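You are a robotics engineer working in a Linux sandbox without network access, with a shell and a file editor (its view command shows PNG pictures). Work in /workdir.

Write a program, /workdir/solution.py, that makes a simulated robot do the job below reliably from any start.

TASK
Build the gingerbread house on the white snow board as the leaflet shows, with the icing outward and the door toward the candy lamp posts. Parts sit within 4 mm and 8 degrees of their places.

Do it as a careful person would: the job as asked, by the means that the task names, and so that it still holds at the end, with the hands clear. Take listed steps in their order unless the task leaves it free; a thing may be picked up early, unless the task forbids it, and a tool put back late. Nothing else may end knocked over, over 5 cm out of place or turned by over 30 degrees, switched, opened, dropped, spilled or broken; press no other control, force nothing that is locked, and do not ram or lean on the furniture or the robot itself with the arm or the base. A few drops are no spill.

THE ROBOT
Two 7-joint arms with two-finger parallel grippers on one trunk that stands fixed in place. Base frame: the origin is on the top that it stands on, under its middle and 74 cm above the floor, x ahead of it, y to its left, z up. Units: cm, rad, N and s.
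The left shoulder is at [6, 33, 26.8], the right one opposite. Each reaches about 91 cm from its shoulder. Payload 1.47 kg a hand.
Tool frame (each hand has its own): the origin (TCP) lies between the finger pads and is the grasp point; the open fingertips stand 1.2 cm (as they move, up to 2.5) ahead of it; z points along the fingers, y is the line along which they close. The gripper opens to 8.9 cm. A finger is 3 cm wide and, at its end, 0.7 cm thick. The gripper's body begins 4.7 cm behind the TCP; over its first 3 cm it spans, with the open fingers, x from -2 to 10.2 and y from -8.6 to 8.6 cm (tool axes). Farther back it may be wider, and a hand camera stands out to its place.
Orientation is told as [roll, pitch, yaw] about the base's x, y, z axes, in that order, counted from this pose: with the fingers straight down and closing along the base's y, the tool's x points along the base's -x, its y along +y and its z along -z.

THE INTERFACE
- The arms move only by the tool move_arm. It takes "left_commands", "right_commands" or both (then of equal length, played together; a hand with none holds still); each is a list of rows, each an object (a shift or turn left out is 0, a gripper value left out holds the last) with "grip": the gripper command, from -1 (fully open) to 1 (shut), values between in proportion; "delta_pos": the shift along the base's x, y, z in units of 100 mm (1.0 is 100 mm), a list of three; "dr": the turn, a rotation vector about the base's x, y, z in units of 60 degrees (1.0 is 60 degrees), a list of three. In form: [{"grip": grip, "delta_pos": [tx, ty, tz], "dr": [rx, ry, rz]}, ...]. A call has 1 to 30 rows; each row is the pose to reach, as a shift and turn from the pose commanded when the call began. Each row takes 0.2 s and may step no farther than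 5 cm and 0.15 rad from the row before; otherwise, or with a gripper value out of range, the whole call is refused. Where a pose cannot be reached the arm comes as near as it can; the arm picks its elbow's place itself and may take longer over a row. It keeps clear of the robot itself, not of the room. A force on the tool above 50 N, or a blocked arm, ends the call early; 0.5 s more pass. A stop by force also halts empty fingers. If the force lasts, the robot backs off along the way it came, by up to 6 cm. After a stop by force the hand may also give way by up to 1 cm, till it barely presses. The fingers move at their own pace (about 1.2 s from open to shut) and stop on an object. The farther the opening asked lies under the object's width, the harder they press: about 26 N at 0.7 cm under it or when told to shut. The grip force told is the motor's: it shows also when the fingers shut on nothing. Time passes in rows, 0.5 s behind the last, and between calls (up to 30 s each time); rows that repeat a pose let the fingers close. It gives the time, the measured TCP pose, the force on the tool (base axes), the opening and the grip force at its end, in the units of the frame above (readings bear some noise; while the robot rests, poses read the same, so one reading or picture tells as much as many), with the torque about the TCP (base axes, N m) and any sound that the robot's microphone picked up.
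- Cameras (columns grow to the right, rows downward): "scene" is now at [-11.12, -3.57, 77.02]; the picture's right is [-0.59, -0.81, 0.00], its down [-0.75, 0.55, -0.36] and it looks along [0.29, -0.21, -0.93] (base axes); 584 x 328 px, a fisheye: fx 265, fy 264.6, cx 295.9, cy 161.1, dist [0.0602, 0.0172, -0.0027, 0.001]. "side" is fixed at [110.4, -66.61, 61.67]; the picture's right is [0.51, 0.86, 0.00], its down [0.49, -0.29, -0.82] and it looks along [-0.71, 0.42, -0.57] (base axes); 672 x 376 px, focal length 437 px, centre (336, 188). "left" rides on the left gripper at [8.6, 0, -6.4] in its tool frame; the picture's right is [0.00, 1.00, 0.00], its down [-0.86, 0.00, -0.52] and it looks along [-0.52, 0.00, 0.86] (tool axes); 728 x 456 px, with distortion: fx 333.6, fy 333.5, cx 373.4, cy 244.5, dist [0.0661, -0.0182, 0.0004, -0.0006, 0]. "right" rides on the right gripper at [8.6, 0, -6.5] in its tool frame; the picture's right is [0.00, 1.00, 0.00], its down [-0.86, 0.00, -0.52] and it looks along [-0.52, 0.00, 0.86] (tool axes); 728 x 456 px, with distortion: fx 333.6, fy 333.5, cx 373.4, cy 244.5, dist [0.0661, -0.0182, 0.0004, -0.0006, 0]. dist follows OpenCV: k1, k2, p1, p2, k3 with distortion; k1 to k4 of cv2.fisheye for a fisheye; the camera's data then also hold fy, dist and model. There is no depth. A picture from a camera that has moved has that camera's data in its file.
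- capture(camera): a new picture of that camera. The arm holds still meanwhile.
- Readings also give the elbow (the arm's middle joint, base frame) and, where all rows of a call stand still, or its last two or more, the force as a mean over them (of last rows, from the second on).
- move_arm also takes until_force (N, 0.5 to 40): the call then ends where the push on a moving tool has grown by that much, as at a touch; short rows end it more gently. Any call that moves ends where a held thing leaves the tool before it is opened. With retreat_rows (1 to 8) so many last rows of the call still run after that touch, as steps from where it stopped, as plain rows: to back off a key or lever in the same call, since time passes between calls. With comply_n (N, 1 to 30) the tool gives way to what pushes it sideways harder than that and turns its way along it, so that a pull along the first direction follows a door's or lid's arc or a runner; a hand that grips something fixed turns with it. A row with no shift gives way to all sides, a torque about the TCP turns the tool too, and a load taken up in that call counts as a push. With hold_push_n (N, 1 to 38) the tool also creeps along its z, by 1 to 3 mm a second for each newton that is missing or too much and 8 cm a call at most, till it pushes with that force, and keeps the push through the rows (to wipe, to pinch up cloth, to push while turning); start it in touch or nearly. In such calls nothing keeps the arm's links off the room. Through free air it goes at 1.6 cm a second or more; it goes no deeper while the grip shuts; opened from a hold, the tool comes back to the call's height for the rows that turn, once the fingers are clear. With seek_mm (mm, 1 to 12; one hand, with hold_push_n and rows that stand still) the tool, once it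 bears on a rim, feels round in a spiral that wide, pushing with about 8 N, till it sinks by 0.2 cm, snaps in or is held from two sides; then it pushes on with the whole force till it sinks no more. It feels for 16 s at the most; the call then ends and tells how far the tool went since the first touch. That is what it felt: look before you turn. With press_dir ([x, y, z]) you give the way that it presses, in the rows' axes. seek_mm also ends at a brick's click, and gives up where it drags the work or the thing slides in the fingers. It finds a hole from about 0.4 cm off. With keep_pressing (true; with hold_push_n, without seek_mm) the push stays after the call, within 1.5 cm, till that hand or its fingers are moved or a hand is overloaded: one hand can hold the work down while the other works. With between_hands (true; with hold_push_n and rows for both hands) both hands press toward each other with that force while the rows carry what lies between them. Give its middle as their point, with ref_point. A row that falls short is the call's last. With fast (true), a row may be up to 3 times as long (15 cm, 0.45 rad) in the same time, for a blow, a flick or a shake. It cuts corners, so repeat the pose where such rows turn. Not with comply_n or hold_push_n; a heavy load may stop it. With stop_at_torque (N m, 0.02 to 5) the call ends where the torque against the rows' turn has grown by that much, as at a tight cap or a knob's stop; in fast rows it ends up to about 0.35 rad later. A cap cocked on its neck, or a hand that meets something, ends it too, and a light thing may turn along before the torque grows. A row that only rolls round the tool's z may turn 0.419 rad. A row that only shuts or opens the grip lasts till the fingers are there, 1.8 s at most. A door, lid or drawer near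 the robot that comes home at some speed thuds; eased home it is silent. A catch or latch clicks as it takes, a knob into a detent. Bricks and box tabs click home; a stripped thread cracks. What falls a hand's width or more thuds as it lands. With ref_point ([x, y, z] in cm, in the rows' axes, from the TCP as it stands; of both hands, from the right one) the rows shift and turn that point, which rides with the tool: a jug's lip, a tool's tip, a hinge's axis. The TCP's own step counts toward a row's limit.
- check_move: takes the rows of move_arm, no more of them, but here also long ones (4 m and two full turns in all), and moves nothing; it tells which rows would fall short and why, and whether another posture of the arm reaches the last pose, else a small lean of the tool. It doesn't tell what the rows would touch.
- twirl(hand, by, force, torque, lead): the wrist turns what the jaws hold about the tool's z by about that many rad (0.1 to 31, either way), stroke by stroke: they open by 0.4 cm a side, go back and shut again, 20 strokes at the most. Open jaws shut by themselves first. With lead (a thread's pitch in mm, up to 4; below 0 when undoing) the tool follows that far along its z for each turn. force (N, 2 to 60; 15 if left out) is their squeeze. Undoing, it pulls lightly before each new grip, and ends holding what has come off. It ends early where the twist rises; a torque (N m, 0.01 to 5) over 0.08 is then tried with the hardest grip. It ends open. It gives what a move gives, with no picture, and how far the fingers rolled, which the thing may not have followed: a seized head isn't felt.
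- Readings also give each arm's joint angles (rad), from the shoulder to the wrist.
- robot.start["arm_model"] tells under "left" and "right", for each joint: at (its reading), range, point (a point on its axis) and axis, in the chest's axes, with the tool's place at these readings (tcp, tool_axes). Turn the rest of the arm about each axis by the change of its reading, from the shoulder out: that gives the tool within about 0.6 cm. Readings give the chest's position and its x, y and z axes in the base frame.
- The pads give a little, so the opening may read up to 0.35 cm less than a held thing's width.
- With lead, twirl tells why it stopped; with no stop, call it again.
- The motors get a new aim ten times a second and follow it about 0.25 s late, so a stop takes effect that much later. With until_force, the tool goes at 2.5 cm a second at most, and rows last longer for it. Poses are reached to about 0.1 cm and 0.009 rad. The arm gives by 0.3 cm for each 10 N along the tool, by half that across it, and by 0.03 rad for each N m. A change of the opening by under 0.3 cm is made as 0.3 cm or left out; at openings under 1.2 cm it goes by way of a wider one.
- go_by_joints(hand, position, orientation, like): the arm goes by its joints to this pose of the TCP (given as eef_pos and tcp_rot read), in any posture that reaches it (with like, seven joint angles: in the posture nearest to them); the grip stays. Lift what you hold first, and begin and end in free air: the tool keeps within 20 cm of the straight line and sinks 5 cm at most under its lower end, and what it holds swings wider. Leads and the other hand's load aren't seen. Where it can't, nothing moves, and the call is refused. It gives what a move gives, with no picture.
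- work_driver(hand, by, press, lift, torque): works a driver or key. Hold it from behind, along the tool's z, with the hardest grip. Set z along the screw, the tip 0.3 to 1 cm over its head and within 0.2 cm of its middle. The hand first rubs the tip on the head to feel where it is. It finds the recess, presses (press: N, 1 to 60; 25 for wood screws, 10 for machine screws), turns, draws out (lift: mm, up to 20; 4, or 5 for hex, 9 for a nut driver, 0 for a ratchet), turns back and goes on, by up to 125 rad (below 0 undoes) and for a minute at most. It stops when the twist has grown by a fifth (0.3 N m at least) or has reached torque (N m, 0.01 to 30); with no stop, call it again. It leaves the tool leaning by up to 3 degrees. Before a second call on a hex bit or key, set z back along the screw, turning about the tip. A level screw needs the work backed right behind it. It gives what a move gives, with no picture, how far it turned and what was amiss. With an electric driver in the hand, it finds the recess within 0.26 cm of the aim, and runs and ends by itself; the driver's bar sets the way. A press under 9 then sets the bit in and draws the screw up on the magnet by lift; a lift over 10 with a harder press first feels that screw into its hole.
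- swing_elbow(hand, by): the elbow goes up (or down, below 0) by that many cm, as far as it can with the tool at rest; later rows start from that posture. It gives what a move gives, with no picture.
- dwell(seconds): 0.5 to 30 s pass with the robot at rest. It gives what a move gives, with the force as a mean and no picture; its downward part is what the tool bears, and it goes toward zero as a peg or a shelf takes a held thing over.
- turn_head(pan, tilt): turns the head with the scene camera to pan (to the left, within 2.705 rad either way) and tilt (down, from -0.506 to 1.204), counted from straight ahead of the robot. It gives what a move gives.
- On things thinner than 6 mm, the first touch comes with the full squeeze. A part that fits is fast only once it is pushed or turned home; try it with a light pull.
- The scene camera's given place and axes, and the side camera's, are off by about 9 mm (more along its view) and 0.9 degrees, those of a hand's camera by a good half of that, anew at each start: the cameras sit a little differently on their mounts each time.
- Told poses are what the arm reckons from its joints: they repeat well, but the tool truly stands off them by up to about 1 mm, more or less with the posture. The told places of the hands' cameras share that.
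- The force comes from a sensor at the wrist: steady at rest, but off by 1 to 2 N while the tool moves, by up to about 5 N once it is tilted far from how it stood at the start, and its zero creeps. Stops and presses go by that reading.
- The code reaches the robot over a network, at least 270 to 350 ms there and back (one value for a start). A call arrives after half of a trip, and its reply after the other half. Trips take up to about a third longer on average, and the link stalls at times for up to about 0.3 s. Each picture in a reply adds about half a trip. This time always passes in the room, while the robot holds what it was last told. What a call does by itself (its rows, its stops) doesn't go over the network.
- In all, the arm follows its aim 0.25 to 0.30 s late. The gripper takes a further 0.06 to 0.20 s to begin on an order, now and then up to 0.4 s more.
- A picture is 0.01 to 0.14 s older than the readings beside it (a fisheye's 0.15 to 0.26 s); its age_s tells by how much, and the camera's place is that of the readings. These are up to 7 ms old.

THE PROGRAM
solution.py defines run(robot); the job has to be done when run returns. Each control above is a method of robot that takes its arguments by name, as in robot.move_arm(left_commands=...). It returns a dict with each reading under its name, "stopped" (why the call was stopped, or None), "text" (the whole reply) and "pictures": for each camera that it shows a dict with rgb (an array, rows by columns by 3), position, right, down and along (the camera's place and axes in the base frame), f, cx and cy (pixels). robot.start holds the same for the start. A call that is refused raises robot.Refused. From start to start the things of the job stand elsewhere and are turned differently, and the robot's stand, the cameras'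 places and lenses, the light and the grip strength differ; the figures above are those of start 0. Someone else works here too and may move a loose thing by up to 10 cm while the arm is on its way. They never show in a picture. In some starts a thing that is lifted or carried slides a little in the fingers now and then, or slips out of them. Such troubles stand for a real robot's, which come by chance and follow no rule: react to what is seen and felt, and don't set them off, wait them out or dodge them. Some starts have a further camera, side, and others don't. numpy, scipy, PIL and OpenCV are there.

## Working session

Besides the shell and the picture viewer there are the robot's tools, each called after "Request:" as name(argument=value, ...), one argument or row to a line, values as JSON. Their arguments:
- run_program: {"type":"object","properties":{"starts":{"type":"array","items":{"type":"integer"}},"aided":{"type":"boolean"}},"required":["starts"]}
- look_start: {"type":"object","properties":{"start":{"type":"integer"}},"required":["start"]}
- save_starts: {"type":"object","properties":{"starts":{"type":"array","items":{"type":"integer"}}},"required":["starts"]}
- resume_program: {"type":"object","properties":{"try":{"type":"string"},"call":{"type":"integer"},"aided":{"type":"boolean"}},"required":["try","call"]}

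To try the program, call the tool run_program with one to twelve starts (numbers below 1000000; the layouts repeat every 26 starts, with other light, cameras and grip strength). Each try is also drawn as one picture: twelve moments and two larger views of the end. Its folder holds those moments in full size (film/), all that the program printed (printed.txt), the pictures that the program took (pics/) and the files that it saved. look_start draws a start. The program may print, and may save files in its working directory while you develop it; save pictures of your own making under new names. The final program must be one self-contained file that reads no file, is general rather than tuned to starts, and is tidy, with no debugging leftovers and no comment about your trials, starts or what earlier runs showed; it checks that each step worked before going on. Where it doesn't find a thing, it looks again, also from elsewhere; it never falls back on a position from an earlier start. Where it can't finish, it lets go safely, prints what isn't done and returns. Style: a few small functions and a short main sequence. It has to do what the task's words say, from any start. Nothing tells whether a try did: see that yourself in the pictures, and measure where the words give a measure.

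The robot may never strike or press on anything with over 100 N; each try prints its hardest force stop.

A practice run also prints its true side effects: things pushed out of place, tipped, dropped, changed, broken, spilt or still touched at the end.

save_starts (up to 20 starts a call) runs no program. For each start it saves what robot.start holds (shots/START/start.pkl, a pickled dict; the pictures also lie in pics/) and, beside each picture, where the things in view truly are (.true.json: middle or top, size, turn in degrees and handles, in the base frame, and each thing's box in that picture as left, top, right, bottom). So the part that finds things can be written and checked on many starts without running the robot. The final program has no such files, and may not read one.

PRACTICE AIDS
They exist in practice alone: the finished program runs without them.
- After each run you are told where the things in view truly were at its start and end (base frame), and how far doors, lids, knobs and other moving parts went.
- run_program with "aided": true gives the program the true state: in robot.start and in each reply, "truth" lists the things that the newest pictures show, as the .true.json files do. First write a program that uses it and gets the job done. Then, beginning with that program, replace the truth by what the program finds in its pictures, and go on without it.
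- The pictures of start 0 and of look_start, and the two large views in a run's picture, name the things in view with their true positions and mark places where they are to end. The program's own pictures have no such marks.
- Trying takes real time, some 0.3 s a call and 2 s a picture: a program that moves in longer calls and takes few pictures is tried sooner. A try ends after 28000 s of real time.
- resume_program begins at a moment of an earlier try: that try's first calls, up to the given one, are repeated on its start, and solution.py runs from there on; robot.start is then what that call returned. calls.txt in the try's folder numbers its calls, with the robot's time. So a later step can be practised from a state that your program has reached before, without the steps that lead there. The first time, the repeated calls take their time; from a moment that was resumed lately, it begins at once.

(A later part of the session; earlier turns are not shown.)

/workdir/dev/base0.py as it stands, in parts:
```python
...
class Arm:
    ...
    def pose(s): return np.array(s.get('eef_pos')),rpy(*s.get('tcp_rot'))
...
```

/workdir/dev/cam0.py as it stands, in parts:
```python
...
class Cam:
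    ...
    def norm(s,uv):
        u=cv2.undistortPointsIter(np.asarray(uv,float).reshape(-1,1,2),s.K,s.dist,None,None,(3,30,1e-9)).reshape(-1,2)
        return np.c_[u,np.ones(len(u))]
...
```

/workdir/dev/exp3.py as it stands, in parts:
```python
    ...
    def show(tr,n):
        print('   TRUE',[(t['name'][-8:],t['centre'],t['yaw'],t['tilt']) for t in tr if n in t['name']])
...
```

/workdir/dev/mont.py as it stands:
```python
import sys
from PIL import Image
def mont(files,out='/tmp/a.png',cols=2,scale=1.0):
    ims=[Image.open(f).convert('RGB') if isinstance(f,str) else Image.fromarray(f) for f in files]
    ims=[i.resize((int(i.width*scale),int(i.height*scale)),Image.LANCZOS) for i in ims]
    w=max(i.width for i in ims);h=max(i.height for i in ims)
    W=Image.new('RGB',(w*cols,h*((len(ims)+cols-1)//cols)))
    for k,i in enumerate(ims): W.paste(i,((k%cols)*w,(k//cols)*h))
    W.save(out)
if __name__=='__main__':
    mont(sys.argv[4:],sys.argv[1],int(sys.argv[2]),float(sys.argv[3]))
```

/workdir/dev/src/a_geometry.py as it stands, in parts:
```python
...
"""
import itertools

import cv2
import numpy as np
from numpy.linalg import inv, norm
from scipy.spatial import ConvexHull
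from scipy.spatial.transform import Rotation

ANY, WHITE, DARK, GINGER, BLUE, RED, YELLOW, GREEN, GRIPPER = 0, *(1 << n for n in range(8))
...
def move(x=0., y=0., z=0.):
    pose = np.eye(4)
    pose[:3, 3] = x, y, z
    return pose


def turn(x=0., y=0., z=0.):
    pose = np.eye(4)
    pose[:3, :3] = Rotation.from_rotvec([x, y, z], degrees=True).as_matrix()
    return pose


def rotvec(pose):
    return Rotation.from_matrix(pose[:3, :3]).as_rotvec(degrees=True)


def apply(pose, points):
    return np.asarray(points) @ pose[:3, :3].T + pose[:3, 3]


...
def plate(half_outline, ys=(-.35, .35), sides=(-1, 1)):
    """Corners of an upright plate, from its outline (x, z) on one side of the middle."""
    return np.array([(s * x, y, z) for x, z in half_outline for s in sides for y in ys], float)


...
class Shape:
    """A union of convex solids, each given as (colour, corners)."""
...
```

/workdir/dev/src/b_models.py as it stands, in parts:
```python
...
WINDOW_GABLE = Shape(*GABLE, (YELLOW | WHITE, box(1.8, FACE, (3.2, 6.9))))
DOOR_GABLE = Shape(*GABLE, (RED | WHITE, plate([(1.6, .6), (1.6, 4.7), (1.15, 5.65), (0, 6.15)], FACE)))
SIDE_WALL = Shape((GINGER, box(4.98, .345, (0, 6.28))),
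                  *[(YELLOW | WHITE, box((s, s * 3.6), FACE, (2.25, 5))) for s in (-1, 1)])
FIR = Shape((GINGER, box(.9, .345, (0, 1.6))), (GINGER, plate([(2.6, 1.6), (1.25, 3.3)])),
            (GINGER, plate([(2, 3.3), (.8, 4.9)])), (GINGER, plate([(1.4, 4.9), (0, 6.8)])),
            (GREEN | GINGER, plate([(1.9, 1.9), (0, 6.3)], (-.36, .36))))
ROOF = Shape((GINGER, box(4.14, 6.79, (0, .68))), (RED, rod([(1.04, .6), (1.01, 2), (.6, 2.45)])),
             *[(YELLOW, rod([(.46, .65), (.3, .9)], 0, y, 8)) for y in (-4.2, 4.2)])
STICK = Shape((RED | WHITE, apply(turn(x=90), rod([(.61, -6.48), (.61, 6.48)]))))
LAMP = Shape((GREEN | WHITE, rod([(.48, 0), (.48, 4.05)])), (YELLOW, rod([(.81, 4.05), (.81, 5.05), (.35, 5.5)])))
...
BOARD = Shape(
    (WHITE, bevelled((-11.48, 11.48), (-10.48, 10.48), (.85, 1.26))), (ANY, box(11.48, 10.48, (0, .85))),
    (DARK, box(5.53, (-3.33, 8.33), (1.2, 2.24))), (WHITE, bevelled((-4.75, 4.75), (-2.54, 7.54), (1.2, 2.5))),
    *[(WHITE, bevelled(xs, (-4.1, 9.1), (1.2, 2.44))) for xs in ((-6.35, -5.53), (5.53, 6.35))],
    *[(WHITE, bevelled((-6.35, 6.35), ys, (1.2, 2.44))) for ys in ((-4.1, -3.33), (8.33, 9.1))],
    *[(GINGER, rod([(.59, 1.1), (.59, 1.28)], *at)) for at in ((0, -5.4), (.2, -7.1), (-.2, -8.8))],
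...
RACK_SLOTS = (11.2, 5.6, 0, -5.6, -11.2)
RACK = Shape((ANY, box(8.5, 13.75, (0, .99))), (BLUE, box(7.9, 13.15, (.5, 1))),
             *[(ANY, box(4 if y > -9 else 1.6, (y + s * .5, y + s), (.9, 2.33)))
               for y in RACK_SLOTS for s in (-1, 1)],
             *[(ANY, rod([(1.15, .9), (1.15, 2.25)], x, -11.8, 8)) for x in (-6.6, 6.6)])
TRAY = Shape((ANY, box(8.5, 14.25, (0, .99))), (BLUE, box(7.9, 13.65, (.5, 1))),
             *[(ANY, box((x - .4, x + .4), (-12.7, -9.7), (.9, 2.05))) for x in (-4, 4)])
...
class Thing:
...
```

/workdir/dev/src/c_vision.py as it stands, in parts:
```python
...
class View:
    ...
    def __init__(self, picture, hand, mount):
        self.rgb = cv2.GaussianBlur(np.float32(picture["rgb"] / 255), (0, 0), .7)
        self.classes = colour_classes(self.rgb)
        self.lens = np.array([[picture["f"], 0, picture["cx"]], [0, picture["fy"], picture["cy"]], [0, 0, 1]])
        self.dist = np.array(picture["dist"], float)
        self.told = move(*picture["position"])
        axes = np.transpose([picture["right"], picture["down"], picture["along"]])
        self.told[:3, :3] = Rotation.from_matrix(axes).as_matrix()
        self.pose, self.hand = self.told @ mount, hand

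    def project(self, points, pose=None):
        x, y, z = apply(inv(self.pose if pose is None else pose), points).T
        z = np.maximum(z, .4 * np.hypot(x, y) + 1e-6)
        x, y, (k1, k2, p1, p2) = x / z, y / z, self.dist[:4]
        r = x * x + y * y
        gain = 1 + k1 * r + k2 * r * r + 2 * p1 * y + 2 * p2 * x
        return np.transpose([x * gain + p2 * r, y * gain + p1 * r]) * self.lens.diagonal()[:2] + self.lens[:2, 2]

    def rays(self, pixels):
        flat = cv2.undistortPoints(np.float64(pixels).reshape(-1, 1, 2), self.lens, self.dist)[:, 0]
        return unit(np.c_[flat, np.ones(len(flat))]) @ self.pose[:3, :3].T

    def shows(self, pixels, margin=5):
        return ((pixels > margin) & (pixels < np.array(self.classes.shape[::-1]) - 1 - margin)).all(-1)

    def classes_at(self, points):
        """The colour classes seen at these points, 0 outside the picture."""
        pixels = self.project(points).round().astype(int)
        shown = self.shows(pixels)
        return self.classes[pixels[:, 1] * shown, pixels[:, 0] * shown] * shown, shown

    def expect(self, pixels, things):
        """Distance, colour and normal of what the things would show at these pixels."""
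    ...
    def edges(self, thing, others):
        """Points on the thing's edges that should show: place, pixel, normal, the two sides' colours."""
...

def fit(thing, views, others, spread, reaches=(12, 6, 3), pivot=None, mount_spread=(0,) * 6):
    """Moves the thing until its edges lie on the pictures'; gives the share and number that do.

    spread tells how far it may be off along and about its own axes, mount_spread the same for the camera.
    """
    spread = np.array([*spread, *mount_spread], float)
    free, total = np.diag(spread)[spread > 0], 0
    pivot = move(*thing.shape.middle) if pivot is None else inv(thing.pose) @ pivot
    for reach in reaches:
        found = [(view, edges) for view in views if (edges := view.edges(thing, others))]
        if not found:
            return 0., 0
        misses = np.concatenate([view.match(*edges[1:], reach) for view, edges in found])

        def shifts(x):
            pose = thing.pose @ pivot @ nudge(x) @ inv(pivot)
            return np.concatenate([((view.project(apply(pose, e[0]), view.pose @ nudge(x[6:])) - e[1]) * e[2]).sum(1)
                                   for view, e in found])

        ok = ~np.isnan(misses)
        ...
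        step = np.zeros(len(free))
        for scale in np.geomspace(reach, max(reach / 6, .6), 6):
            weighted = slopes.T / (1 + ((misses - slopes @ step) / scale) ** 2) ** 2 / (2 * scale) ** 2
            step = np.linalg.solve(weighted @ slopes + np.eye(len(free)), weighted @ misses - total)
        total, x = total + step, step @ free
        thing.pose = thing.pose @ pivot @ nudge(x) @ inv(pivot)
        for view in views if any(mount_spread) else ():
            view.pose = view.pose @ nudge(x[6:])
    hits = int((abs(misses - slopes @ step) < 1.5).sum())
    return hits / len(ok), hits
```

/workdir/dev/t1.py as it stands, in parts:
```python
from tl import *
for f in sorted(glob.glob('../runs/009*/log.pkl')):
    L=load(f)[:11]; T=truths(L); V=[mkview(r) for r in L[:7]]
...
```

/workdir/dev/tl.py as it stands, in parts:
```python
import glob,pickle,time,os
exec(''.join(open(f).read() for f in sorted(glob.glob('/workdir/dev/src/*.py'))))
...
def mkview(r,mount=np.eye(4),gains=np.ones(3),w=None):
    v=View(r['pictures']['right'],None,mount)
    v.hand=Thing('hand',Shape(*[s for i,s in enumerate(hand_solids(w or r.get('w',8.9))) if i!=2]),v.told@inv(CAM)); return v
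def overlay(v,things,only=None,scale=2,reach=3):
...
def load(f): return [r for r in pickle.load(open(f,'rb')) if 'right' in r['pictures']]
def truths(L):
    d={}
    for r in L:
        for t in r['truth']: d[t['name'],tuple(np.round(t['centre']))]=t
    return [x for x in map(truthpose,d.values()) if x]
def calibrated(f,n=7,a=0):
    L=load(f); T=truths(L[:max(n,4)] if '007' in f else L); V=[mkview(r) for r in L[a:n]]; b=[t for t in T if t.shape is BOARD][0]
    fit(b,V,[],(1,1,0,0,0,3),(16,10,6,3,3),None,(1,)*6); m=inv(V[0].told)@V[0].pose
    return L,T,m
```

```bash
cd /workdir/dev; python3 - <<'E'
import re
p='src/a_geometry.py'; s=open(p).read()
s=s.replace('''import itertools

import cv2
import numpy as np
from numpy.linalg import inv, norm
from scipy.spatial import ConvexHull
from scipy.spatial.transform import Rotation
''','''import functools
import heapq
import itertools
from collections import Counter, namedtuple

import cv2
import numpy as np
from numpy.linalg import inv, norm
from scipy import ndimage
from scipy.spatial import ConvexHull
''')
s=s.replace("Rotation.from_rotvec([x, y, z], degrees=True).as_matrix()","cv2.Rodrigues(np.radians([x, y, z]))[0]")
s=s.replace("Rotation.from_matrix(pose[:3, :3]).as_rotvec(degrees=True)","np.degrees(cv2.Rodrigues(pose[:3, :3])[0].ravel())")
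open(p,'w').write(s)
p='src/c_vision.py'; s=open(p).read()
s=s.replace('''        self.told = move(*picture["position"])
        axes = np.transpose([picture["right"], picture["down"], picture["along"]])
        self.told[:3, :3] = Rotation.from_matrix(axes).as_matrix()
''','''        axes = np.transpose([picture["right"], picture["down"], picture["along"]])
        self.told = move(*picture["position"]) @ turn(*rotvec(axes))
''')
s=s.replace("gives the share and number that do.","gives how many do, and of how many.").replace("return 0., 0","return 0, 0")
s=s.replace('''    hits = int((abs(misses - slopes @ step) < 1.5).sum())
    return hits / len(ok), hits
''','''    return int((abs(misses - slopes @ step) < 1.5).sum()), len(ok)
''')
open(p,'w').write(s)
p='tl.py'; s=open(p).read(); s=s.replace("import glob,","from scipy.spatial.transform import Rotation\nimport glob,"); open(p,'w').write(s)
E
cat > src/d_search.py <<'E'
# ---------------------------------------------------------------- searching

LEVEL, UPRIGHT, LOOSE = (1, 1, 0, 0, 0, 3), (.5, .3, .1, 3, 1, 2), (.5, .5, .3, 8, 8, 8)


def best_fit(thing, seeds, views, others, spread, **options):
    """Fits the thing from each seed pose and keeps the best; gives the share of its edges that show."""
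    results = [(0, None)]
    for thing.pose in seeds:
        hits, expected = fit(thing, views, others, spread, **options)
        if all(norm(thing.middle() - other.middle()) > 1 for other in others):
            results.append((hits / (expected + 10), thing.pose))
    share, thing.pose = max(results, key=lambda result: result[0])
    return share


def patches(views, colour, least):
    """Outlines (x, y) of the large flat areas that have the colour in over this share of the views."""
    cell, corner = .25, np.array([0, -50])
    grid = np.stack([*np.meshgrid(np.arange(400), np.arange(280)), np.full((280, 400), 1.1 / cell)], -1)
    votes = counts = 0
    for view in views:
        classes, shown = view.classes_at(grid.reshape(-1, 3) * cell + (*corner, 0))
        votes, counts = votes + (classes & colour > 0), counts + (shown & (classes & (DARK | colour) != DARK))
    mask = np.uint8(votes > least * counts).reshape(grid.shape[:2])
    for step, size in ((cv2.MORPH_OPEN, 2), (cv2.MORPH_CLOSE, 7), (cv2.MORPH_OPEN, 7 if least else 2)):
        mask = cv2.morphologyEx(mask, step, np.ones((size, size), np.uint8))
    outlines = [cv2.convexHull(c) for c in cv2.findContours(mask, cv2.RETR_EXTERNAL, cv2.CHAIN_APPROX_NONE)[0]]
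    return [np.float32(o[:, 0] * cell + corner) for o in outlines if cv2.contourArea(o) * cell ** 2 > 150]


def flat_seeds(shape, views):
    """Poses of the board, rack or tray that fit a patch of its colour."""
    size = np.ptp(shape.edges[:, 0, :2], axis=0)
    for outline in patches(views, *((WHITE, .6) if shape is BOARD else (BLUE, 0))):
        middle, sides, angle = cv2.minAreaRect(outline)
        for quarter in range(4):
            if abs(np.roll(sides, quarter) - size).max() < 5:
                yield move(*middle) @ turn(z=angle + 90 * quarter)


def sightings(view, colour, radius, bridge, known):
    """Eye, ray and likely range of each blob of the colour that no known thing explains."""
    mask = cv2.morphologyEx(view.classes & colour, cv2.MORPH_CLOSE, np.ones((bridge, bridge), np.uint8))
    count, labels, _, centres = cv2.connectedComponentsWithStats(mask)
    sizes = ndimage.maximum(cv2.distanceTransform(mask, cv2.DIST_L2, 3), labels, range(count))
    new = (view.expect(centres, known)[1] & colour == 0) & (sizes > 3)
    return [(view.pose[:3, 3], ray, view.lens[0, 0] * radius / size)
            for ray, size in zip(view.rays(centres)[new], sizes[new])]


def meetings(lines):
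    """The places where two or more lines of sight meet, the best attested first."""
    points, places = np.empty((0, 3)), []
    for (a, u, range_a), (b, v, range_b) in itertools.combinations(lines, 2):
        s, t = np.linalg.lstsq(np.c_[u, -v], b - a, rcond=None)[0]
        point, miss = (a + s * u + b + t * v) / 2, norm(a + s * u - b - t * v)
        if miss < .6 and u @ v < .99 and 0 < point[2] < 16 and .55 < s / range_a < 1.4 and .55 < t / range_b < 1.4:
            points = np.vstack([points, point])
    while len(points) and len(places) < 12:
        near = norm(points[:, None] - points, axis=2) < 1
        group = near[near.sum(1).argmax()]
        places.append(np.median(points[group], axis=0))
        points = points[~group]
    return places


def loose_seeds(shape, views, known):
    """For each blob like a roof's knob, the stick or a lamp's head, the poses whose colours agree best."""
    colour, radius, bridge, height, leans, spins = {
        ROOF: (RED, 1, 3, 1.6, (0, 15, 40), range(0, 180, 12)),
        STICK: (RED, .6, 13, 0, (0, 25, 55), range(0, 180, 8)),
        LAMP: (YELLOW, .8, 3, 4.7, (0, 30, 60, 73, 86), [0])}[shape]
    turns = np.array([turn(z=way) @ turn(y=lean) @ turn(z=spin) @ move(z=-height) for lean in leans for spin in spins
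                      for way in range(0, 360 if lean else 1, 10 if shape is LAMP else 45)])
    points = np.einsum("tij,nj->tni", turns[:, :3, :3], shape.marks[:, :3]) + turns[:, None, :3, 3]
    for place in meetings([line for view in views for line in sightings(view, colour, radius, bridge, known)]):
        seen = [view.classes_at((points + place).reshape(-1, 3))[0].reshape(len(turns), -1) for view in views]
        agree = (np.array(seen) & shape.marks[:, 3].astype(int) > 0).mean((0, 2))
        agree -= np.maximum(0, -(points + place)[..., 2].min(1))
        yield from (move(*place) @ turns[i] for i in {agree.argmax(), agree[:len(spins)].argmax()})


E
cat > t5.py <<'E'
from tl import *
import sys
for f in sorted(glob.glob('../runs/009*/log.pkl'))[int(sys.argv[1]):int(sys.argv[2])]:
    L=load(f); TT=truths(L); V=[mkview(r) for r in L[:7]]; t0=time.time(); print(f)
    def rep(t,q):
        if t.pose is None: print('  ',t.name,'NONE'); return
        c=min([x for x in TT if x.shape is t.shape],key=lambda x:norm(x.middle()-t.middle()),default=None)
        print('  ',t.name,np.round(q,2),*((t.middle()-c.middle(),rotvec(inv(c.pose)@t.pose).round()) if c else t.middle()),round(time.time()-t0,1))
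    b=Thing('board',BOARD); q=best_fit(b,list(flat_seeds(BOARD,V)),V,[],LEVEL,reaches=(20,12))
    q=fit(b,V,[],LEVEL,(16,10,6,3,3),None,(1,)*6); K=[b]
    for n,s in (('rack',RACK),('tray',TRAY)):
        t=Thing(n,s); q=best_fit(t,list(flat_seeds(s,V)),V,K,LEVEL); K.append(t)
    for n,s in (('fir',FIR),('side',SIDE_WALL),('side',SIDE_WALL),('door',DOOR_GABLE),('window',WINDOW_GABLE),('roof',ROOF),('roof',ROOF),('stick',STICK),('lamp',LAMP),('lamp',LAMP)):
        loose=s in (ROOF,STICK,LAMP)
        S=list(loose_seeds(s,V,K)) if loose else [K[1].pose@move(0,y,1)@turn(z=a) for y in RACK_SLOTS for a in (0,180)]
        R=[]
        for sd in S:
            t=Thing(n,s); q=best_fit(t,[sd],V,K,LOOSE if loose else UPRIGHT); R.append((q,t))
        R.sort(key=lambda r:-r[0])
        if R: rep(R[0][1],[r[0] for r in R[:4]]); K.append(R[0][1])
        else: print('  ',n,'no seeds')
E
python3 t5.py 0 4
python3 - <<'E'
import glob,json,pickle,numpy as np
S=set()
for f in glob.glob('/workdir/shots/*/start.pkl'):
    s=pickle.load(open(f,'rb')); S.add(tuple(np.round(np.array(s['arm_model']['right']['point'][1])+s['chest position'],0))+tuple(np.round(s['right_eef_pos'],-1))+tuple(np.round(s['left_eef_pos'],-1)))
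print(S)
E
```

```text
../runs/009_start0/log.pkl
   fir [0.33 0.33 0.26 0.26] [ 0.04 -0.01 -0.02] [ 0. -0.  1.] 1.6
   side [0.73 0.7  0.7  0.63] [-0.02  0.06 -0.03] [   1.   -0. -180.] 1.8
   side [0.7  0.63 0.24 0.24] [ 0.01  0.01 -0.03] [-0. -0.  0.] 2.1
   door [0.72 0.68 0.64 0.56] [-0.04  5.73 -0.06] [ -1.   0. 180.] 2.5
   window [0.7  0.62 0.15 0.15] [-0.02 -5.52  0.  ] [   1.   -0. -180.] 2.9
   roof [0.77 0.68 0.65 0.11] [0.06 0.21 0.02] [-0.  0.  0.] 3.3
   roof [0.68 0.11 0.1  0.08] [0.01 0.12 0.07] [0. 0. 0.] 3.7
   stick [0.12 0.11 0.11 0.09] [-33.04  34.61   5.11] [63.  5. 84.] 3.9
   lamp [0.78 0.74 0.49 0.46] [-0.02  0.06  0.06] [ 75.  51. -92.] 4.2
   lamp [0.74 0.46 0.03 0.  ] [-0.04 -0.12 -0.03] [ -4.  -3. 146.] 4.4
../runs/009_start209/log.pkl
   fir [0.29 0.29 0.26 0.26] [ 0.02  0.1  -0.06] [0. 0. 0.] 1.5
   side [0.74 0.71 0.69 0.61] [0.08 0.13 0.02] [   0.   -1. -180.] 1.8
   side [0.71 0.61 0.22 0.19] [0.05 0.11 0.01] [ 0. -0. -0.] 2.0
   door [0.69 0.61 0.61 0.54] [0.01 5.82 0.02] [ -0.   0. 180.] 2.4
   window [0.68 0.61 0.15 0.11] [ 0.03 -5.43  0.07] [ -0.  -0. 180.] 2.8
   roof [0.63 0.62 0.6  0.56] [0.01 0.14 0.08] [ 0. -1.  0.] 3.2
   roof [0.62 0.6  0.13 0.11] [0.06 0.14 0.04] [ 0. -0.  0.] 3.5
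   stick [0.6  0.56 0.11 0.07] [0.04 0.15 0.05] [  1. -53.  -0.] 3.7
   lamp [0.56 0.31 0.28 0.16] [0.06 0.11 0.04] [  0.  -0. -15.] 3.8
   lamp [0.31 0.28] [-0.03  0.09 -0.12] [  0.   0. -49.] 4.0
../runs/009_start215/log.pkl
   fir [0.32 0.32 0.27 0.27] [-0.05 -0.02  0.01] [ 1. -0. -0.] 1.5
   side [0.69 0.69 0.66 0.58] [-0.07  0.01 -0.01] [   0.   -1. -180.] 1.8
   side [0.66 0.58 0.22 0.22] [-0.06 -0.04 -0.02] [-0. -0. -0.] 2.1
   door [0.63 0.63 0.61 0.52] [-0.05  5.66 -0.01] [ -0.  -0. 180.] 2.5
   window [0.68 0.61 0.15 0.13] [-0.04 -5.57  0.02] [ -1.  -0. 180.] 2.9
   roof [0.62 0.56 0.55 0.53] [-0.03 -0.03  0.01] [ 0.  0. -0.] 3.3
   roof [0.56 0.55 0.12 0.09] [-0.03 -0.04  0.02] [ 0. -0.  0.] 3.5
   stick [0.62 0.6 ] [-0.06 -0.04  0.09] [  37.    0. -176.] 3.7
   lamp [0.58 0.37 0.22] [-0.06 -0.04  0.01] [ 0.  0. 24.] 3.9
   lamp [0.37 0.22] [-0.07 -0.05 -0.02] [-0. -1. 19.] 4.0
../runs/009_start216/log.pkl
   fir [0.28 0.28 0.28 0.28] [ 0.07 10.99 -0.11] [  0.   5. 180.] 1.6
   side [0.7  0.6  0.24 0.17] [ 0.01 -0.08  0.02] [-0. -0. -0.] 1.8
   side [0.24 0.17 0.17 0.13] [ 0.48 11.18  0.01] [   0.   -2. -179.] 2.1
   door [0.7  0.66 0.65 0.61] [0.01 5.6  0.02] [  0.  -1. 180.] 2.5
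   window [0.71 0.63 0.17 0.17] [ 0.03 -5.62  0.04] [ -0.  -0. 180.] 2.9
   roof [0.7  0.68 0.66 0.63] [ 0.02 -0.06  0.05] [0. 0. 0.] 3.3
   roof [0.66 0.63 0.1  0.06] [ 0.   -0.01 -0.02] [ 0. -1.  1.] 3.5
   stick [0.56 0.52 0.14] [-0.04 -0.05  0.11] [-42.  -1. 175.] 3.7
   lamp [0.7  0.56 0.43] [-0.02 -0.03  0.01] [ 1.  1. 11.] 3.8
   lamp [0.56] [ 0.02 -0.08  0.04] [  0.  -0. 106.] 3.9
{(np.float64(6.0), np.float64(-33.0), np.float64(27.0), np.float64(40.0), np.float64(-40.0), np.float64(30.0), np.float64(50.0), np.float64(-0.0), np.float64(20.0)), (np.float64(6.0), np.float64(-33.0), np.float64(27.0), np.float64(40.0), np.float64(-60.0), np.float64(30.0), np.float64(50.0), np.float64(-10.0), np.float64(30.0)), (np.float64(6.0), np.float64(-33.0), np.float64(27.0), np.float64(40.0), np.float64(-50.0), np.float64(30.0), np.float64(40.0), np.float64(-0.0), np.float64(30.0)), (np.float64(6.0), np.float64(-33.0), np.float64(27.0), np.float64(40.0), np.float64(-50.0), np.float64(30.0), np.float64(40.0), np.float64(-10.0), np.float64(40.0)), (np.float64(6.0), np.float64(-33.0), np.float64(27.0), np.float64(40.0), np.float64(-40.0), np.float64(30.0), np.float64(40.0), np.float64(-10.0), np.float64(30.0)), (np.float64(6.0), np.float64(-33.0), np.float64(27.0), np.float64(30.0), np.float64(-40.0), np.float64(30.0), np.float64(40.0), np.float64(-10.0), np.float64(30.0)), (np.float64(6.0), np.float64(-33.0), np.float64(27.0), np.float64(40.0), np.float64(-50.0), np.float64(30.0), np.float64(40.0), np.float64(-10.0), np.float64(30.0)), (np.float64(6.0), np.float64(-33.0), np.float64(27.0), np.float64(40.0), np.float64(-50.0), np.float64(30.0), np.float64(50.0), np.float64(-0.0), np.float64(30.0)), (np.float64(6.0), np.float64(-33.0), np.float64(27.0), np.float64(30.0), np.float64(-50.0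), np.float64(30.0), np.float64(40.0), np.float64(-10.0), np.float64(30.0)), (np.float64(6.0), np.float64(-33.0), np.float64(27.0), np.float64(40.0), np.float64(-50.0), np.float64(30.0), np.float64(50.0), np.float64(-0.0), np.float64(20.0)), (np.float64(6.0), np.float64(-33.0), np.float64(27.0), np.float64(40.0), np.float64(-50.0), np.float64(30.0), np.float64(50.0), np.float64(-10.0), np.float64(30.0)), (np.float64(6.0), np.float64(-33.0), np.float64(27.0), np.float64(40.0), np.float64(-50.0), np.float64(30.0), np.float64(50.0), np.float64(-10.0), np.float64(20.0)), (np.float64(6.0), np.float64(-33.0), np.float64(27.0), np.float64(30.0), np.float64(-40.0), np.float64(30.0), np.float64(50.0), np.float64(-10.0), np.float64(20.0)), (np.float64(6.0), np.float64(-33.0), np.float64(27.0), np.float64(40.0), np.float64(-50.0), np.float64(40.0), np.float64(30.0), np.float64(-0.0), np.float64(40.0)), (np.float64(6.0), np.float64(-33.0), np.float64(27.0), np.float64(40.0), np.float64(-40.0), np.float64(30.0), np.float64(50.0), np.float64(-0.0), np.float64(30.0)), (np.float64(6.0), np.float64(-33.0), np.float64(27.0), np.float64(30.0), np.float64(-50.0), np.float64(30.0), np.float64(50.0), np.float64(-0.0), np.float64(30.0)), (np.float64(6.0), np.float64(-33.0), np.float64(27.0), np.float64(40.0), np.float64(-40.0), np.float64(30.0), np.float64(50.0), np.float64(-10.0), np.float64(30.0))}
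```

```bash
cd /workdir/dev; python3 - <<'E'
from tl import *
ims=[]
for f in sorted(glob.glob('../runs/009*/log.pkl')):
    L,T,m=calibrated(f); V=[mkview(r,m) for r in L[:11]]
    t=[x for x in T if x.shape is FIR][0]; O=[x for x in T if x is not t]
    fit(t,V,O,UPRIGHT)
    # rectified view of the plate
    for v in V:
        eye=apply(inv(t.pose),v.pose[:3,3]); c=abs(eye[1])/norm(eye-[0,0,3.4])
        if c>.42 and v.shows(v.project(t.middle()[None]),40)[0]:
            gx,gz=np.meshgrid(np.arange(-3.5,3.5,.025),np.arange(7.5,-.5,-.025)); P=np.c_[gx.ravel(),np.full(gx.size,np.sign(eye[1])*.345),gz.ravel()]
            px=v.project(apply(t.pose,P)).reshape(*gx.shape,2).astype(np.float32)
            im=(cv2.remap(np.clip(v.rgb,0,1)**.7,px,None,cv2.INTER_CUBIC).clip(0,1)*255).astype(np.uint8)
            for e in FIR.edges[:,0]:
                if e[1]<-.3: cv2.circle(im,(int((e[0]+3.5)*40),int((7.5-e[2])*40)),1,(0,255,255),-1)
            ims.append((c/norm(eye),im))
ims.sort(key=lambda a:-a[0]); print(len(ims)); mont([i for _,i in ims[:10]],'/tmp/a.png',5)
E
```

```text
26
```

View /tmp/a.png

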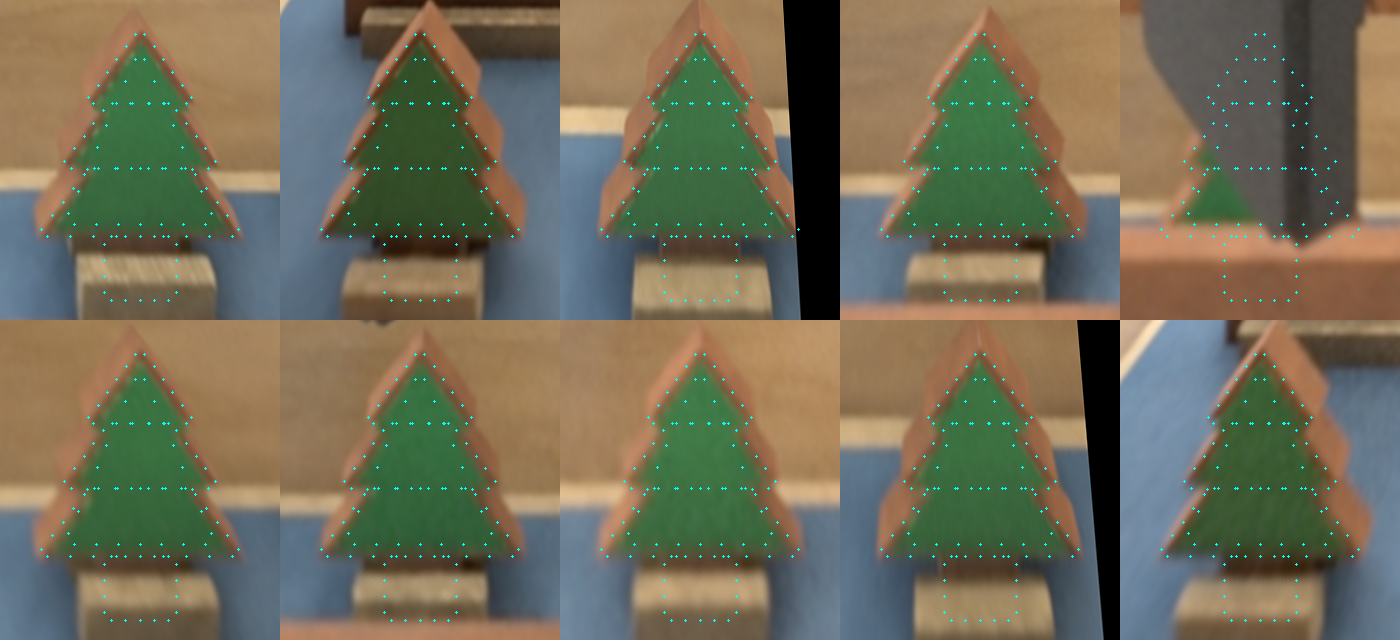

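```bash
cd /workdir/dev; python3 - <<'E'
p='src/b_models.py'; s=open(p).read()
a=s.index('FIR = Shape'); b=s.index('ROOF = Shape')
s=s[:a]+'''TIERS = np.array([[(2.6, 1.6), (1.25, 3.3)], [(2, 3.3), (.9, 4.9)], [(1.4, 4.9), (.2, 6.5)]])
FIR = Shape((GINGER, box(.97, .345, (0, 1.6))), (GINGER, plate([(.2, 6.5), (0, 6.8)])),
            *[(GINGER, plate(tier)) for tier in TIERS],
            *[(GREEN, plate(tier - (.2, 0), (-.37, .37))) for tier in TIERS])
'''+s[b:]
open(p,'w').write(s)
p='src/d_search.py'; s=open(p).read()
a=s.index('def best_fit'); b=s.index('def patches')
s=s[:a]+'''def best_fit(thing, seeds, views, others, spread, least=0., **options):
    """Fits the thing from each seed and keeps the best pose at which this share of its edges shows, or None."""
    results = [(-np.inf, None)]
    for thing.pose in seeds:
        hits, expected = fit(thing, views, others, spread, **options)
        if hits >= least * (expected + 10) and all(norm(thing.middle() - other.middle()) > 1 for other in others):
            results.append((hits - expected / 4, thing.pose))
    thing.pose = max(results, key=lambda result: result[0])[1]
    return thing.pose is not None


'''+s[b:]
open(p,'w').write(s)
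E
cat > t5.py <<'E'
from tl import *
import sys
for f in sorted(glob.glob('../runs/009*/log.pkl'))[int(sys.argv[1]):int(sys.argv[2])]:
    L=load(f); TT=truths(L); V=[mkview(r) for r in L[:7]]; t0=time.time(); print(f)
    b=Thing('board',BOARD); q=best_fit(b,list(flat_seeds(BOARD,V)),V,[],LEVEL,reaches=(20,12))
    q=fit(b,V,[],LEVEL,(16,10,6,3,3),None,(1,)*6); K=[b]
    for n,s in (('rack',RACK),('tray',TRAY)):
        t=Thing(n,s); q=best_fit(t,list(flat_seeds(s,V)),V,K,LEVEL); K.append(t)
    out=[]
    for n,s in (('side',SIDE_WALL),('side',SIDE_WALL),('door',DOOR_GABLE),('window',WINDOW_GABLE),('fir',FIR),('roof',ROOF),('roof',ROOF),('stick',STICK),('lamp',LAMP),('lamp',LAMP)):
        loose=s in (ROOF,STICK,LAMP)
        S=list(loose_seeds(s,V,K)) if loose else [K[1].pose@move(0,y,1)@turn(z=a) for y in RACK_SLOTS for a in (0,180)]
        R=[]
        for sd in S:
            t=Thing(n,s,sd); h,e=fit(t,V,K,LOOSE if loose else UPRIGHT)
            if all(norm(t.middle()-o.middle())>1 for o in K): R.append((h-e/4,h/(e+10),t))
        R.sort(key=lambda r:-r[0])
        if not R: out.append(n+' NOSEED'); continue
        t=R[0][2]; K.append(t); c=min([x for x in TT if x.shape is t.shape],key=lambda x:norm(x.middle()-t.middle()))
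        d=norm(t.middle()-c.middle()); fl=abs(rotvec(inv(c.pose)@t.pose)[2])>90 and s in (SIDE_WALL,DOOR_GABLE,WINDOW_GABLE)
        out.append(f"{n} {R[0][1]:.2f} {R[0][0]:.0f}/{R[1][0] if len(R)>1 else 0:.0f}"+(f" BAD{d:.1f}" if d>.3 else '')+(' FLIP' if fl else ''))
    print('  ',', '.join(out),round(time.time()-t0,1))
E
python3 t5.py 0 10
```

```text
../runs/009_start0/log.pkl
   side 0.70 139/134, side 0.70 116/102, door 0.68 229/183, window 0.69 178/173, fir 0.39 38/38, roof 0.77 220/202, roof 0.68 202/-41, stick 0.12 -16/-20 BAD48.1, lamp 0.78 204/72, lamp 0.74 60/31 4.2
../runs/009_start209/log.pkl
   side 0.74 158/144 FLIP, side 0.71 118/104, door 0.61 182/160, window 0.66 170/168, fir 0.37 34/34, roof 0.62 188/177, roof 0.63 164/127, stick 0.60 78/70, lamp 0.56 70/14, lamp 0.31 14/9 3.9
../runs/009_start215/log.pkl
   side 0.69 144/144, side 0.66 108/97, door 0.63 203/169, window 0.63 155/146, fir 0.35 30/30, roof 0.62 172/162, roof 0.56 162/155, stick 0.62 87/82, lamp 0.58 90/22, lamp 0.37 22/-3 4.0
../runs/009_start216/log.pkl
   side 0.72 152/145 FLIP, side 0.70 112/100, door 0.64 193/165, window 0.73 168/164 FLIP, fir 0.38 35/35, roof 0.70 197/184, roof 0.66 168/145, stick 0.56 59/52, lamp 0.56 67/54, lamp 0.70 54/28 3.9
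../runs/009_start218/log.pkl
   side 0.66 126/124, side 0.68 110/104, door 0.64 196/170, window 0.68 179/172, fir 0.36 30/30, roof 0.69 184/177, roof 0.64 177/0, stick NOSEED, lamp 0.76 172/73, lamp 0.36 18/6 3.7
../runs/009_start221/log.pkl
   side 0.63 116/102, side 0.61 92/86, door 0.62 182/151, window 0.64 162/156, fir 0.31 17/17, roof 0.58 166/162, roof 0.58 129/0, stick 0.52 58/58, lamp 0.83 206/112, lamp 0.41 29/1 3.6
../runs/009_start223/log.pkl
   side 0.74 137/132 FLIP, side 0.72 118/110, door 0.68 216/185, window 0.74 203/192, fir 0.49 62/62, roof 0.78 232/224, roof 0.78 224/0, stick 0.10 -4/-4 BAD52.7, lamp 0.82 240/67, lamp 0.50 58/4 3.6
../runs/009_start226/log.pkl
   side 0.76 167/150 FLIP, side 0.67 110/102, door 0.65 192/176, window 0.79 182/178 FLIP, fir 0.38 36/36, roof 0.75 234/230, roof 0.78 230/177, stick 0.31 12/-16 BAD49.4, lamp 0.67 104/47, lamp 0.63 47/34 3.6
../runs/009_start227/log.pkl
   side 0.67 133/122, side 0.75 122/106, door 0.71 257/226, window 0.71 182/175, fir 0.46 57/57, roof 0.76 253/240, roof 0.76 228/207, stick 0.73 111/111, lamp 0.62 83/51, lamp 0.61 51/38 BAD1.0 3.6
../runs/009_start229/log.pkl
   side 0.51 88/70 FLIP, side 0.52 70/66, door 0.54 165/142, window 0.65 144/129 FLIP, fir 0.31 18/18, roof 0.56 129/99, roof 0.54 99/0, stick 0.47 48/48, lamp 0.52 32/15, lamp 0.29 12/-32 3.6
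```

```bash
cd /workdir/dev; python3 - <<'E'
p='src/d_search.py'; s=open(p).read()
a=s.index('def meetings'); b=s.index('def loose_seeds')
s=s[:a]+'''def meetings(lines):
    """The places where lines of sight meet each other or come down to the table, the best attested first."""
    points = [eye + ray * t for eye, ray, likely in lines if .55 < (t := (1.5 - eye[2]) / ray[2]) / likely < 1.4]
    for (a, u, range_a), (b, v, range_b) in itertools.combinations(lines, 2):
        s, t = np.linalg.lstsq(np.c_[u, -v], b - a, rcond=None)[0]
        point, miss = (a + s * u + b + t * v) / 2, norm(a + s * u - b - t * v)
        if miss < .6 and u @ v < .99 and 0 < point[2] < 16 and .55 < s / range_a < 1.4 and .55 < t / range_b < 1.4:
            points += [point, point]
    points, places = np.array(points), []
    while len(points) and len(places) < 20:
        near = norm(points[:, None] - points, axis=2) < 1
        group = near[near.sum(1).argmax()]
        places.append(np.median(points[group], axis=0))
        points = points[~group]
    return places


'''+s[b:]
s+='''def icing_votes(wall, views, others):
    """How many more points of the wall's door or windows look iced than plain."""
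    votes, points = 0, apply(wall.pose, wall.shape.marks[:, :3])
    for view in views:
        classes, shown = view.classes_at(points)
        expected = view.expect(view.project(points), [wall, *others])[1]
        iced = classes[shown & np.isin(expected, (YELLOW | WHITE, RED | WHITE))] & GINGER == 0
        votes += iced.sum() - (~iced).sum()
    return votes


'''
open(p,'w').write(s)
s=open('t5.py').read()
s+='''    o=[]
    for t in K[3:7]:
        c=min([x for x in TT if x.shape is t.shape],key=lambda x:norm(x.middle()-t.middle())); O=[x for x in K if x is not t]
        if abs(rotvec(inv(c.pose)@t.pose)[2])>90: t.pose=t.pose@turn(z=180)
        o.append((int(icing_votes(t,V,O)),int(icing_votes(Thing('',t.shape,t.pose@turn(z=180)),V,O))))
    print('    ',o)
'''
open('t5.py','w').write(s)
E
python3 t5.py 0 10 | sed 's/side.*fir/fir/'
```

```text
../runs/009_start0/log.pkl
   fir 0.39 38/38, roof 0.77 220/202, roof 0.68 202/-20, stick 0.52 56/16 BAD0.6, lamp 0.79 210/73, lamp 0.74 60/31 5.3
     [(34, -28), (35, -38), (32, -15), (55, 0)]
../runs/009_start209/log.pkl
   fir 0.37 34/34, roof 0.63 164/127, roof 0.05 -36/-41 BAD9.5, stick 0.56 68/65, lamp 0.56 70/14, lamp 0.31 14/9 4.6
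     [(34, -39), (33, -47), (22, -9), (45, 0)]
../runs/009_start215/log.pkl
   fir 0.35 30/30, roof 0.52 102/98, roof 0.49 98/-19, stick 0.60 82/78, lamp 0.58 90/22, lamp 0.37 22/5 5.0
     [(32, -41), (33, -47), (24, -16), (45, 0)]
../runs/009_start216/log.pkl
   fir 0.38 35/35, roof 0.59 119/108, roof 0.57 108/-8 BAD0.3, stick 0.56 59/52, lamp 0.56 67/54, lamp 0.70 54/28 5.0
     [(29, -38), (26, -44), (18, -16), (43, 0)]
../runs/009_start218/log.pkl
   fir 0.36 30/30, roof 0.56 114/97 BAD0.3, roof 0.57 97/-30 BAD0.4, stick 0.39 28/9 BAD0.7, lamp 0.75 170/75, lamp 0.36 18/6 4.7
     [(32, -32), (31, -36), (24, -16), (47, 0)]
../runs/009_start221/log.pkl
   fir 0.31 17/17, roof 0.58 127/106, roof 0.51 106/-16, stick 0.52 58/58, lamp 0.83 201/113, lamp 0.41 29/2 4.5
     [(30, -30), (29, -31), (14, -15), (46, 0)]
../runs/009_start223/log.pkl
   fir 0.49 62/62, roof 0.78 224/129, roof 0.61 129/-34, stick 0.44 37/18 BAD0.5, lamp 0.82 239/65, lamp 0.50 58/18 4.6
     [(36, -40), (27, -40), (27, -15), (43, 0)]
../runs/009_start226/log.pkl
   fir 0.38 36/36, roof 0.75 234/230, roof 0.78 230/177, stick 0.40 22/22 BAD39.4, lamp 0.67 104/47, lamp 0.63 47/34 5.0
     [(32, -40), (28, -44), (4, -16), (44, 0)]
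../runs/009_start227/log.pkl
   fir 0.46 57/57, roof 0.76 223/207, roof 0.65 161/-37, stick 0.73 110/104, lamp 0.62 83/51, lamp 0.61 51/38 BAD1.0 4.4
     [(34, -41), (29, -43), (22, -19), (41, 0)]
../runs/009_start229/log.pkl
   fir 0.31 18/18, roof 0.56 130/101, roof 0.53 101/-40 BAD0.3, stick 0.44 45/44 BAD0.3, lamp 0.52 32/15, lamp 0.29 12/-14 5.2
     [(18, -28), (23, -36), (-2, -18), (52, 0)]
```

```bash
cd /workdir/dev; python3 - <<'E'
p='src/d_search.py'; s=open(p).read()
a=s.index('def meetings'); b=s.index('def loose_seeds')
s=s[:a]+'''def meetings(lines):
    """The places where lines of sight meet each other, the best attested first, or else come down to the table."""
    points = []
    for (a, u, range_a), (b, v, range_b) in itertools.combinations(lines, 2):
        s, t = np.linalg.lstsq(np.c_[u, -v], b - a, rcond=None)[0]
        point, miss = (a + s * u + b + t * v) / 2, norm(a + s * u - b - t * v)
        if miss < .6 and u @ v < .99 and 0 < point[2] < 16 and .55 < s / range_a < 1.4 and .55 < t / range_b < 1.4:
            points.append(point)
    points, places = np.array(points), []
    while len(points) and len(places) < 12:
        near = norm(points[:, None] - points, axis=2) < 1
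        group = near[near.sum(1).argmax()]
        places.append(np.median(points[group], axis=0))
        points = points[~group]
    for eye, ray, likely in lines:
        t = (1.8 - eye[2]) / ray[2]
        if .55 < t / likely < 1.4 and len(places) < 30 and all(norm(eye + t * ray - p) > 1 for p in places):
            places.append(eye + t * ray)
    return places


'''+s[b:]
open(p,'w').write(s)
p='src/c_vision.py'; s=open(p).read(); s=s.replace('reaches=(12, 6, 3)','reaches=(12, 9, 5, 3)'); open(p,'w').write(s)
E
python3 t5.py 0 10 | grep fir | sed 's/side.*fir/fir/'
python3 - <<'E'
from tl import *
ims=[]
for n,S,vs in ((226,STICK,(0,1,6)),(0,STICK,(0,1,6)),(227,LAMP,(2,3,5))):
    L,T,m=calibrated(f'../runs/009_start{n}/log.pkl'); V=[mkview(r,m) for r in L[:7]]
    for t in [x for x in T if x.shape is S]:
        if S is STICK: t.pose=move(*t.middle()[:2],2.3)@turn(z=[q for q in L[0]['truth'] if 'stick' in q['name']][0]['yaw'])
        print(t.name,t.middle(),[q for q in L[2]['truth'] if 'lamp' in q['name']] if S is LAMP else '')
        O=[x for x in T if x is not t]; print(fit(t,V,O,LOOSE),t.middle())
        for k in vs:
            c=V[k].project(t.middle()[None])[0]; im=overlay(V[k],T,[t],scale=2); im=np.pad(im,((300,300),(300,300),(0,0)))
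            x,y=np.clip(c,0,(727,455)).astype(int)*2+300; ims.append(im[y-110:y+110,x-200:x+200])
    if S is STICK: print([[ (np.round(e+r*(2.3-e[2])/r[2],1).tolist(),round(l/((2.3-e[2])/r[2]),2)) for e,r,l in sightings(v,RED,.6,13,[x for x in T if x.shape is not S])] for v in V])
mont(ims,'/tmp/a.png',3)
E
```

```text
   fir 0.38 38/38, roof 0.73 206/206, roof 0.69 206/-44, stick 0.68 90/87, lamp 0.81 216/76, lamp 0.75 60/26 6.1
   fir 0.38 36/36, roof 0.62 187/187, roof 0.63 164/120, stick 0.60 80/73, lamp 0.58 75/18, lamp 0.34 18/8 5.7
   fir 0.35 30/30, roof 0.63 175/164, roof 0.56 164/160, stick 0.63 88/80, lamp 0.58 90/20, lamp 0.36 20/-1 6.7
   fir 0.37 34/34, roof 0.71 199/193, roof 0.69 178/146, stick 0.54 55/50, lamp 0.56 67/56, lamp 0.72 56/24 6.5
   fir 0.36 30/30, roof 0.71 185/176, roof 0.64 176/-36, stick 0.59 66/60, lamp 0.75 170/81, lamp 0.37 19/6 6.4
   fir 0.31 18/18, roof 0.58 164/159, roof 0.58 129/-16, stick 0.53 61/56, lamp 0.83 206/111, lamp 0.41 29/1 5.4
   fir 0.48 60/60, roof 0.78 234/219, roof 0.76 219/-33, stick 0.74 94/94, lamp 0.83 246/242, lamp 0.47 49/4 5.5
   fir 0.38 36/36, roof 0.77 243/234, roof 0.77 224/177, stick 0.74 104/94, lamp 0.66 102/46, lamp 0.62 46/36 6.7
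   fir 0.46 59/59, roof 0.74 248/240, roof 0.76 231/206, stick 0.72 109/107, lamp 0.63 84/52, lamp 0.61 52/38 BAD1.0 5.6
   fir 0.30 17/17, roof 0.57 141/103, roof 0.55 103/-50, stick 0.45 44/42, lamp 0.50 29/14, lamp 0.26 6/-21 6.4
peppermint ridge stick [ 73.9 -29.9   2.3] 
(149, 195) [ 73.86 -29.96   2.41]
[[([73.7, -30.0, 2.3], np.float64(0.71)), ([35.2, 5.9, 2.3], np.float64(1.09)), ([36.5, 8.3, 2.3], np.float64(1.07)), ([57.9, 4.8, 2.3], np.float64(0.74)), ([34.9, 10.9, 2.3], np.float64(0.71)), ([63.8, 22.0, 2.3], np.float64(1.02)), ([36.4, 30.6, 2.3], np.float64(0.84))], [([71.3, -30.0, 2.3], np.float64(0.58))], [([37.6, 6.6, 2.3], np.float64(1.28)), ([19.7, -6.4, 2.3], np.float64(1.47)), ([39.4, 11.8, 2.3], np.float64(0.8)), ([33.6, 32.9, 2.3], np.float64(0.74))], [], [([67.8, -30.0, 2.3], np.float64(0.73)), ([59.8, 4.9, 2.3], np.float64(0.81)), ([58.3, 4.0, 2.3], np.float64(1.3)), ([56.8, 5.2, 2.3], np.float64(0.85)), ([36.4, 8.1, 2.3], np.float64(1.32)), ([35.4, 5.6, 2.3], np.float64(1.21))], [([69.6, -30.1, 2.3], np.float64(0.62))], [([57.5, 3.0, 2.3], np.float64(1.33)), ([73.8, -30.1, 2.3], np.float64(0.73))]]
peppermint ridge stick [ 74.6 -30.7   2.3] 
(140, 194) [ 74.62 -30.56   2.45]
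[[([74.6, -30.6, 2.3], np.float64(0.69)), ([37.8, 9.1, 2.3], np.float64(0.76)), ([40.1, 7.8, 2.3], np.float64(0.98)), ([61.5, 6.6, 2.3], np.float64(1.08)), ([37.6, 24.6, 2.3], np.float64(0.7))], [([71.9, -30.4, 2.3], np.float64(0.58))], [([41.1, 5.8, 2.3], np.float64(1.26)), ([43.0, 11.0, 2.3], np.float64(0.66)), ([19.7, -6.7, 2.3], np.float64(1.45)), ([36.3, 31.0, 2.3], np.float64(0.6))], [], [([61.7, 5.4, 2.3], np.float64(0.61)), ([68.3, -30.2, 2.3], np.float64(0.78)), ([40.0, 8.0, 2.3], np.float64(0.96)), ([39.0, 4.8, 2.3], np.float64(1.08)), ([37.2, 8.4, 2.3], np.float64(0.72))], [([71.1, -30.4, 2.3], np.float64(0.68))], [([61.5, 5.7, 2.3], np.float64(0.52)), ([74.6, -30.6, 2.3], np.float64(0.8))]]
candy lamp post [ 17.4  -20.9    3.75] [{'name': 'candy lamp post', 'centre': [17.4, -20.9, 3.8], 'size': [1.6, 1.6, 5.5], 'yaw': 114.0, 'tilt': 0, 'foot_top_z': [1.0, 6.5]}, {'name': 'candy lamp post', 'centre': [28.5, -21.9, 3.8], 'size': [1.6, 1.6, 5.5], 'yaw': 145.0, 'tilt': 0, 'foot_top_z': [1.0, 6.5]}]
(90, 152) [ 17.4 -21.    3.8]
candy lamp post [ 28.5  -21.9    3.75] [{'name': 'candy lamp post', 'centre': [17.4, -20.9, 3.8], 'size': [1.6, 1.6, 5.5], 'yaw': 114.0, 'tilt': 0, 'foot_top_z': [1.0, 6.5]}, {'name': 'candy lamp post', 'centre': [28.5, -21.9, 3.8], 'size': [1.6, 1.6, 5.5], 'yaw': 145.0, 'tilt': 0, 'foot_top_z': [1.0, 6.5]}]
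(143, 207) [ 28.46 -21.93   3.82]
```

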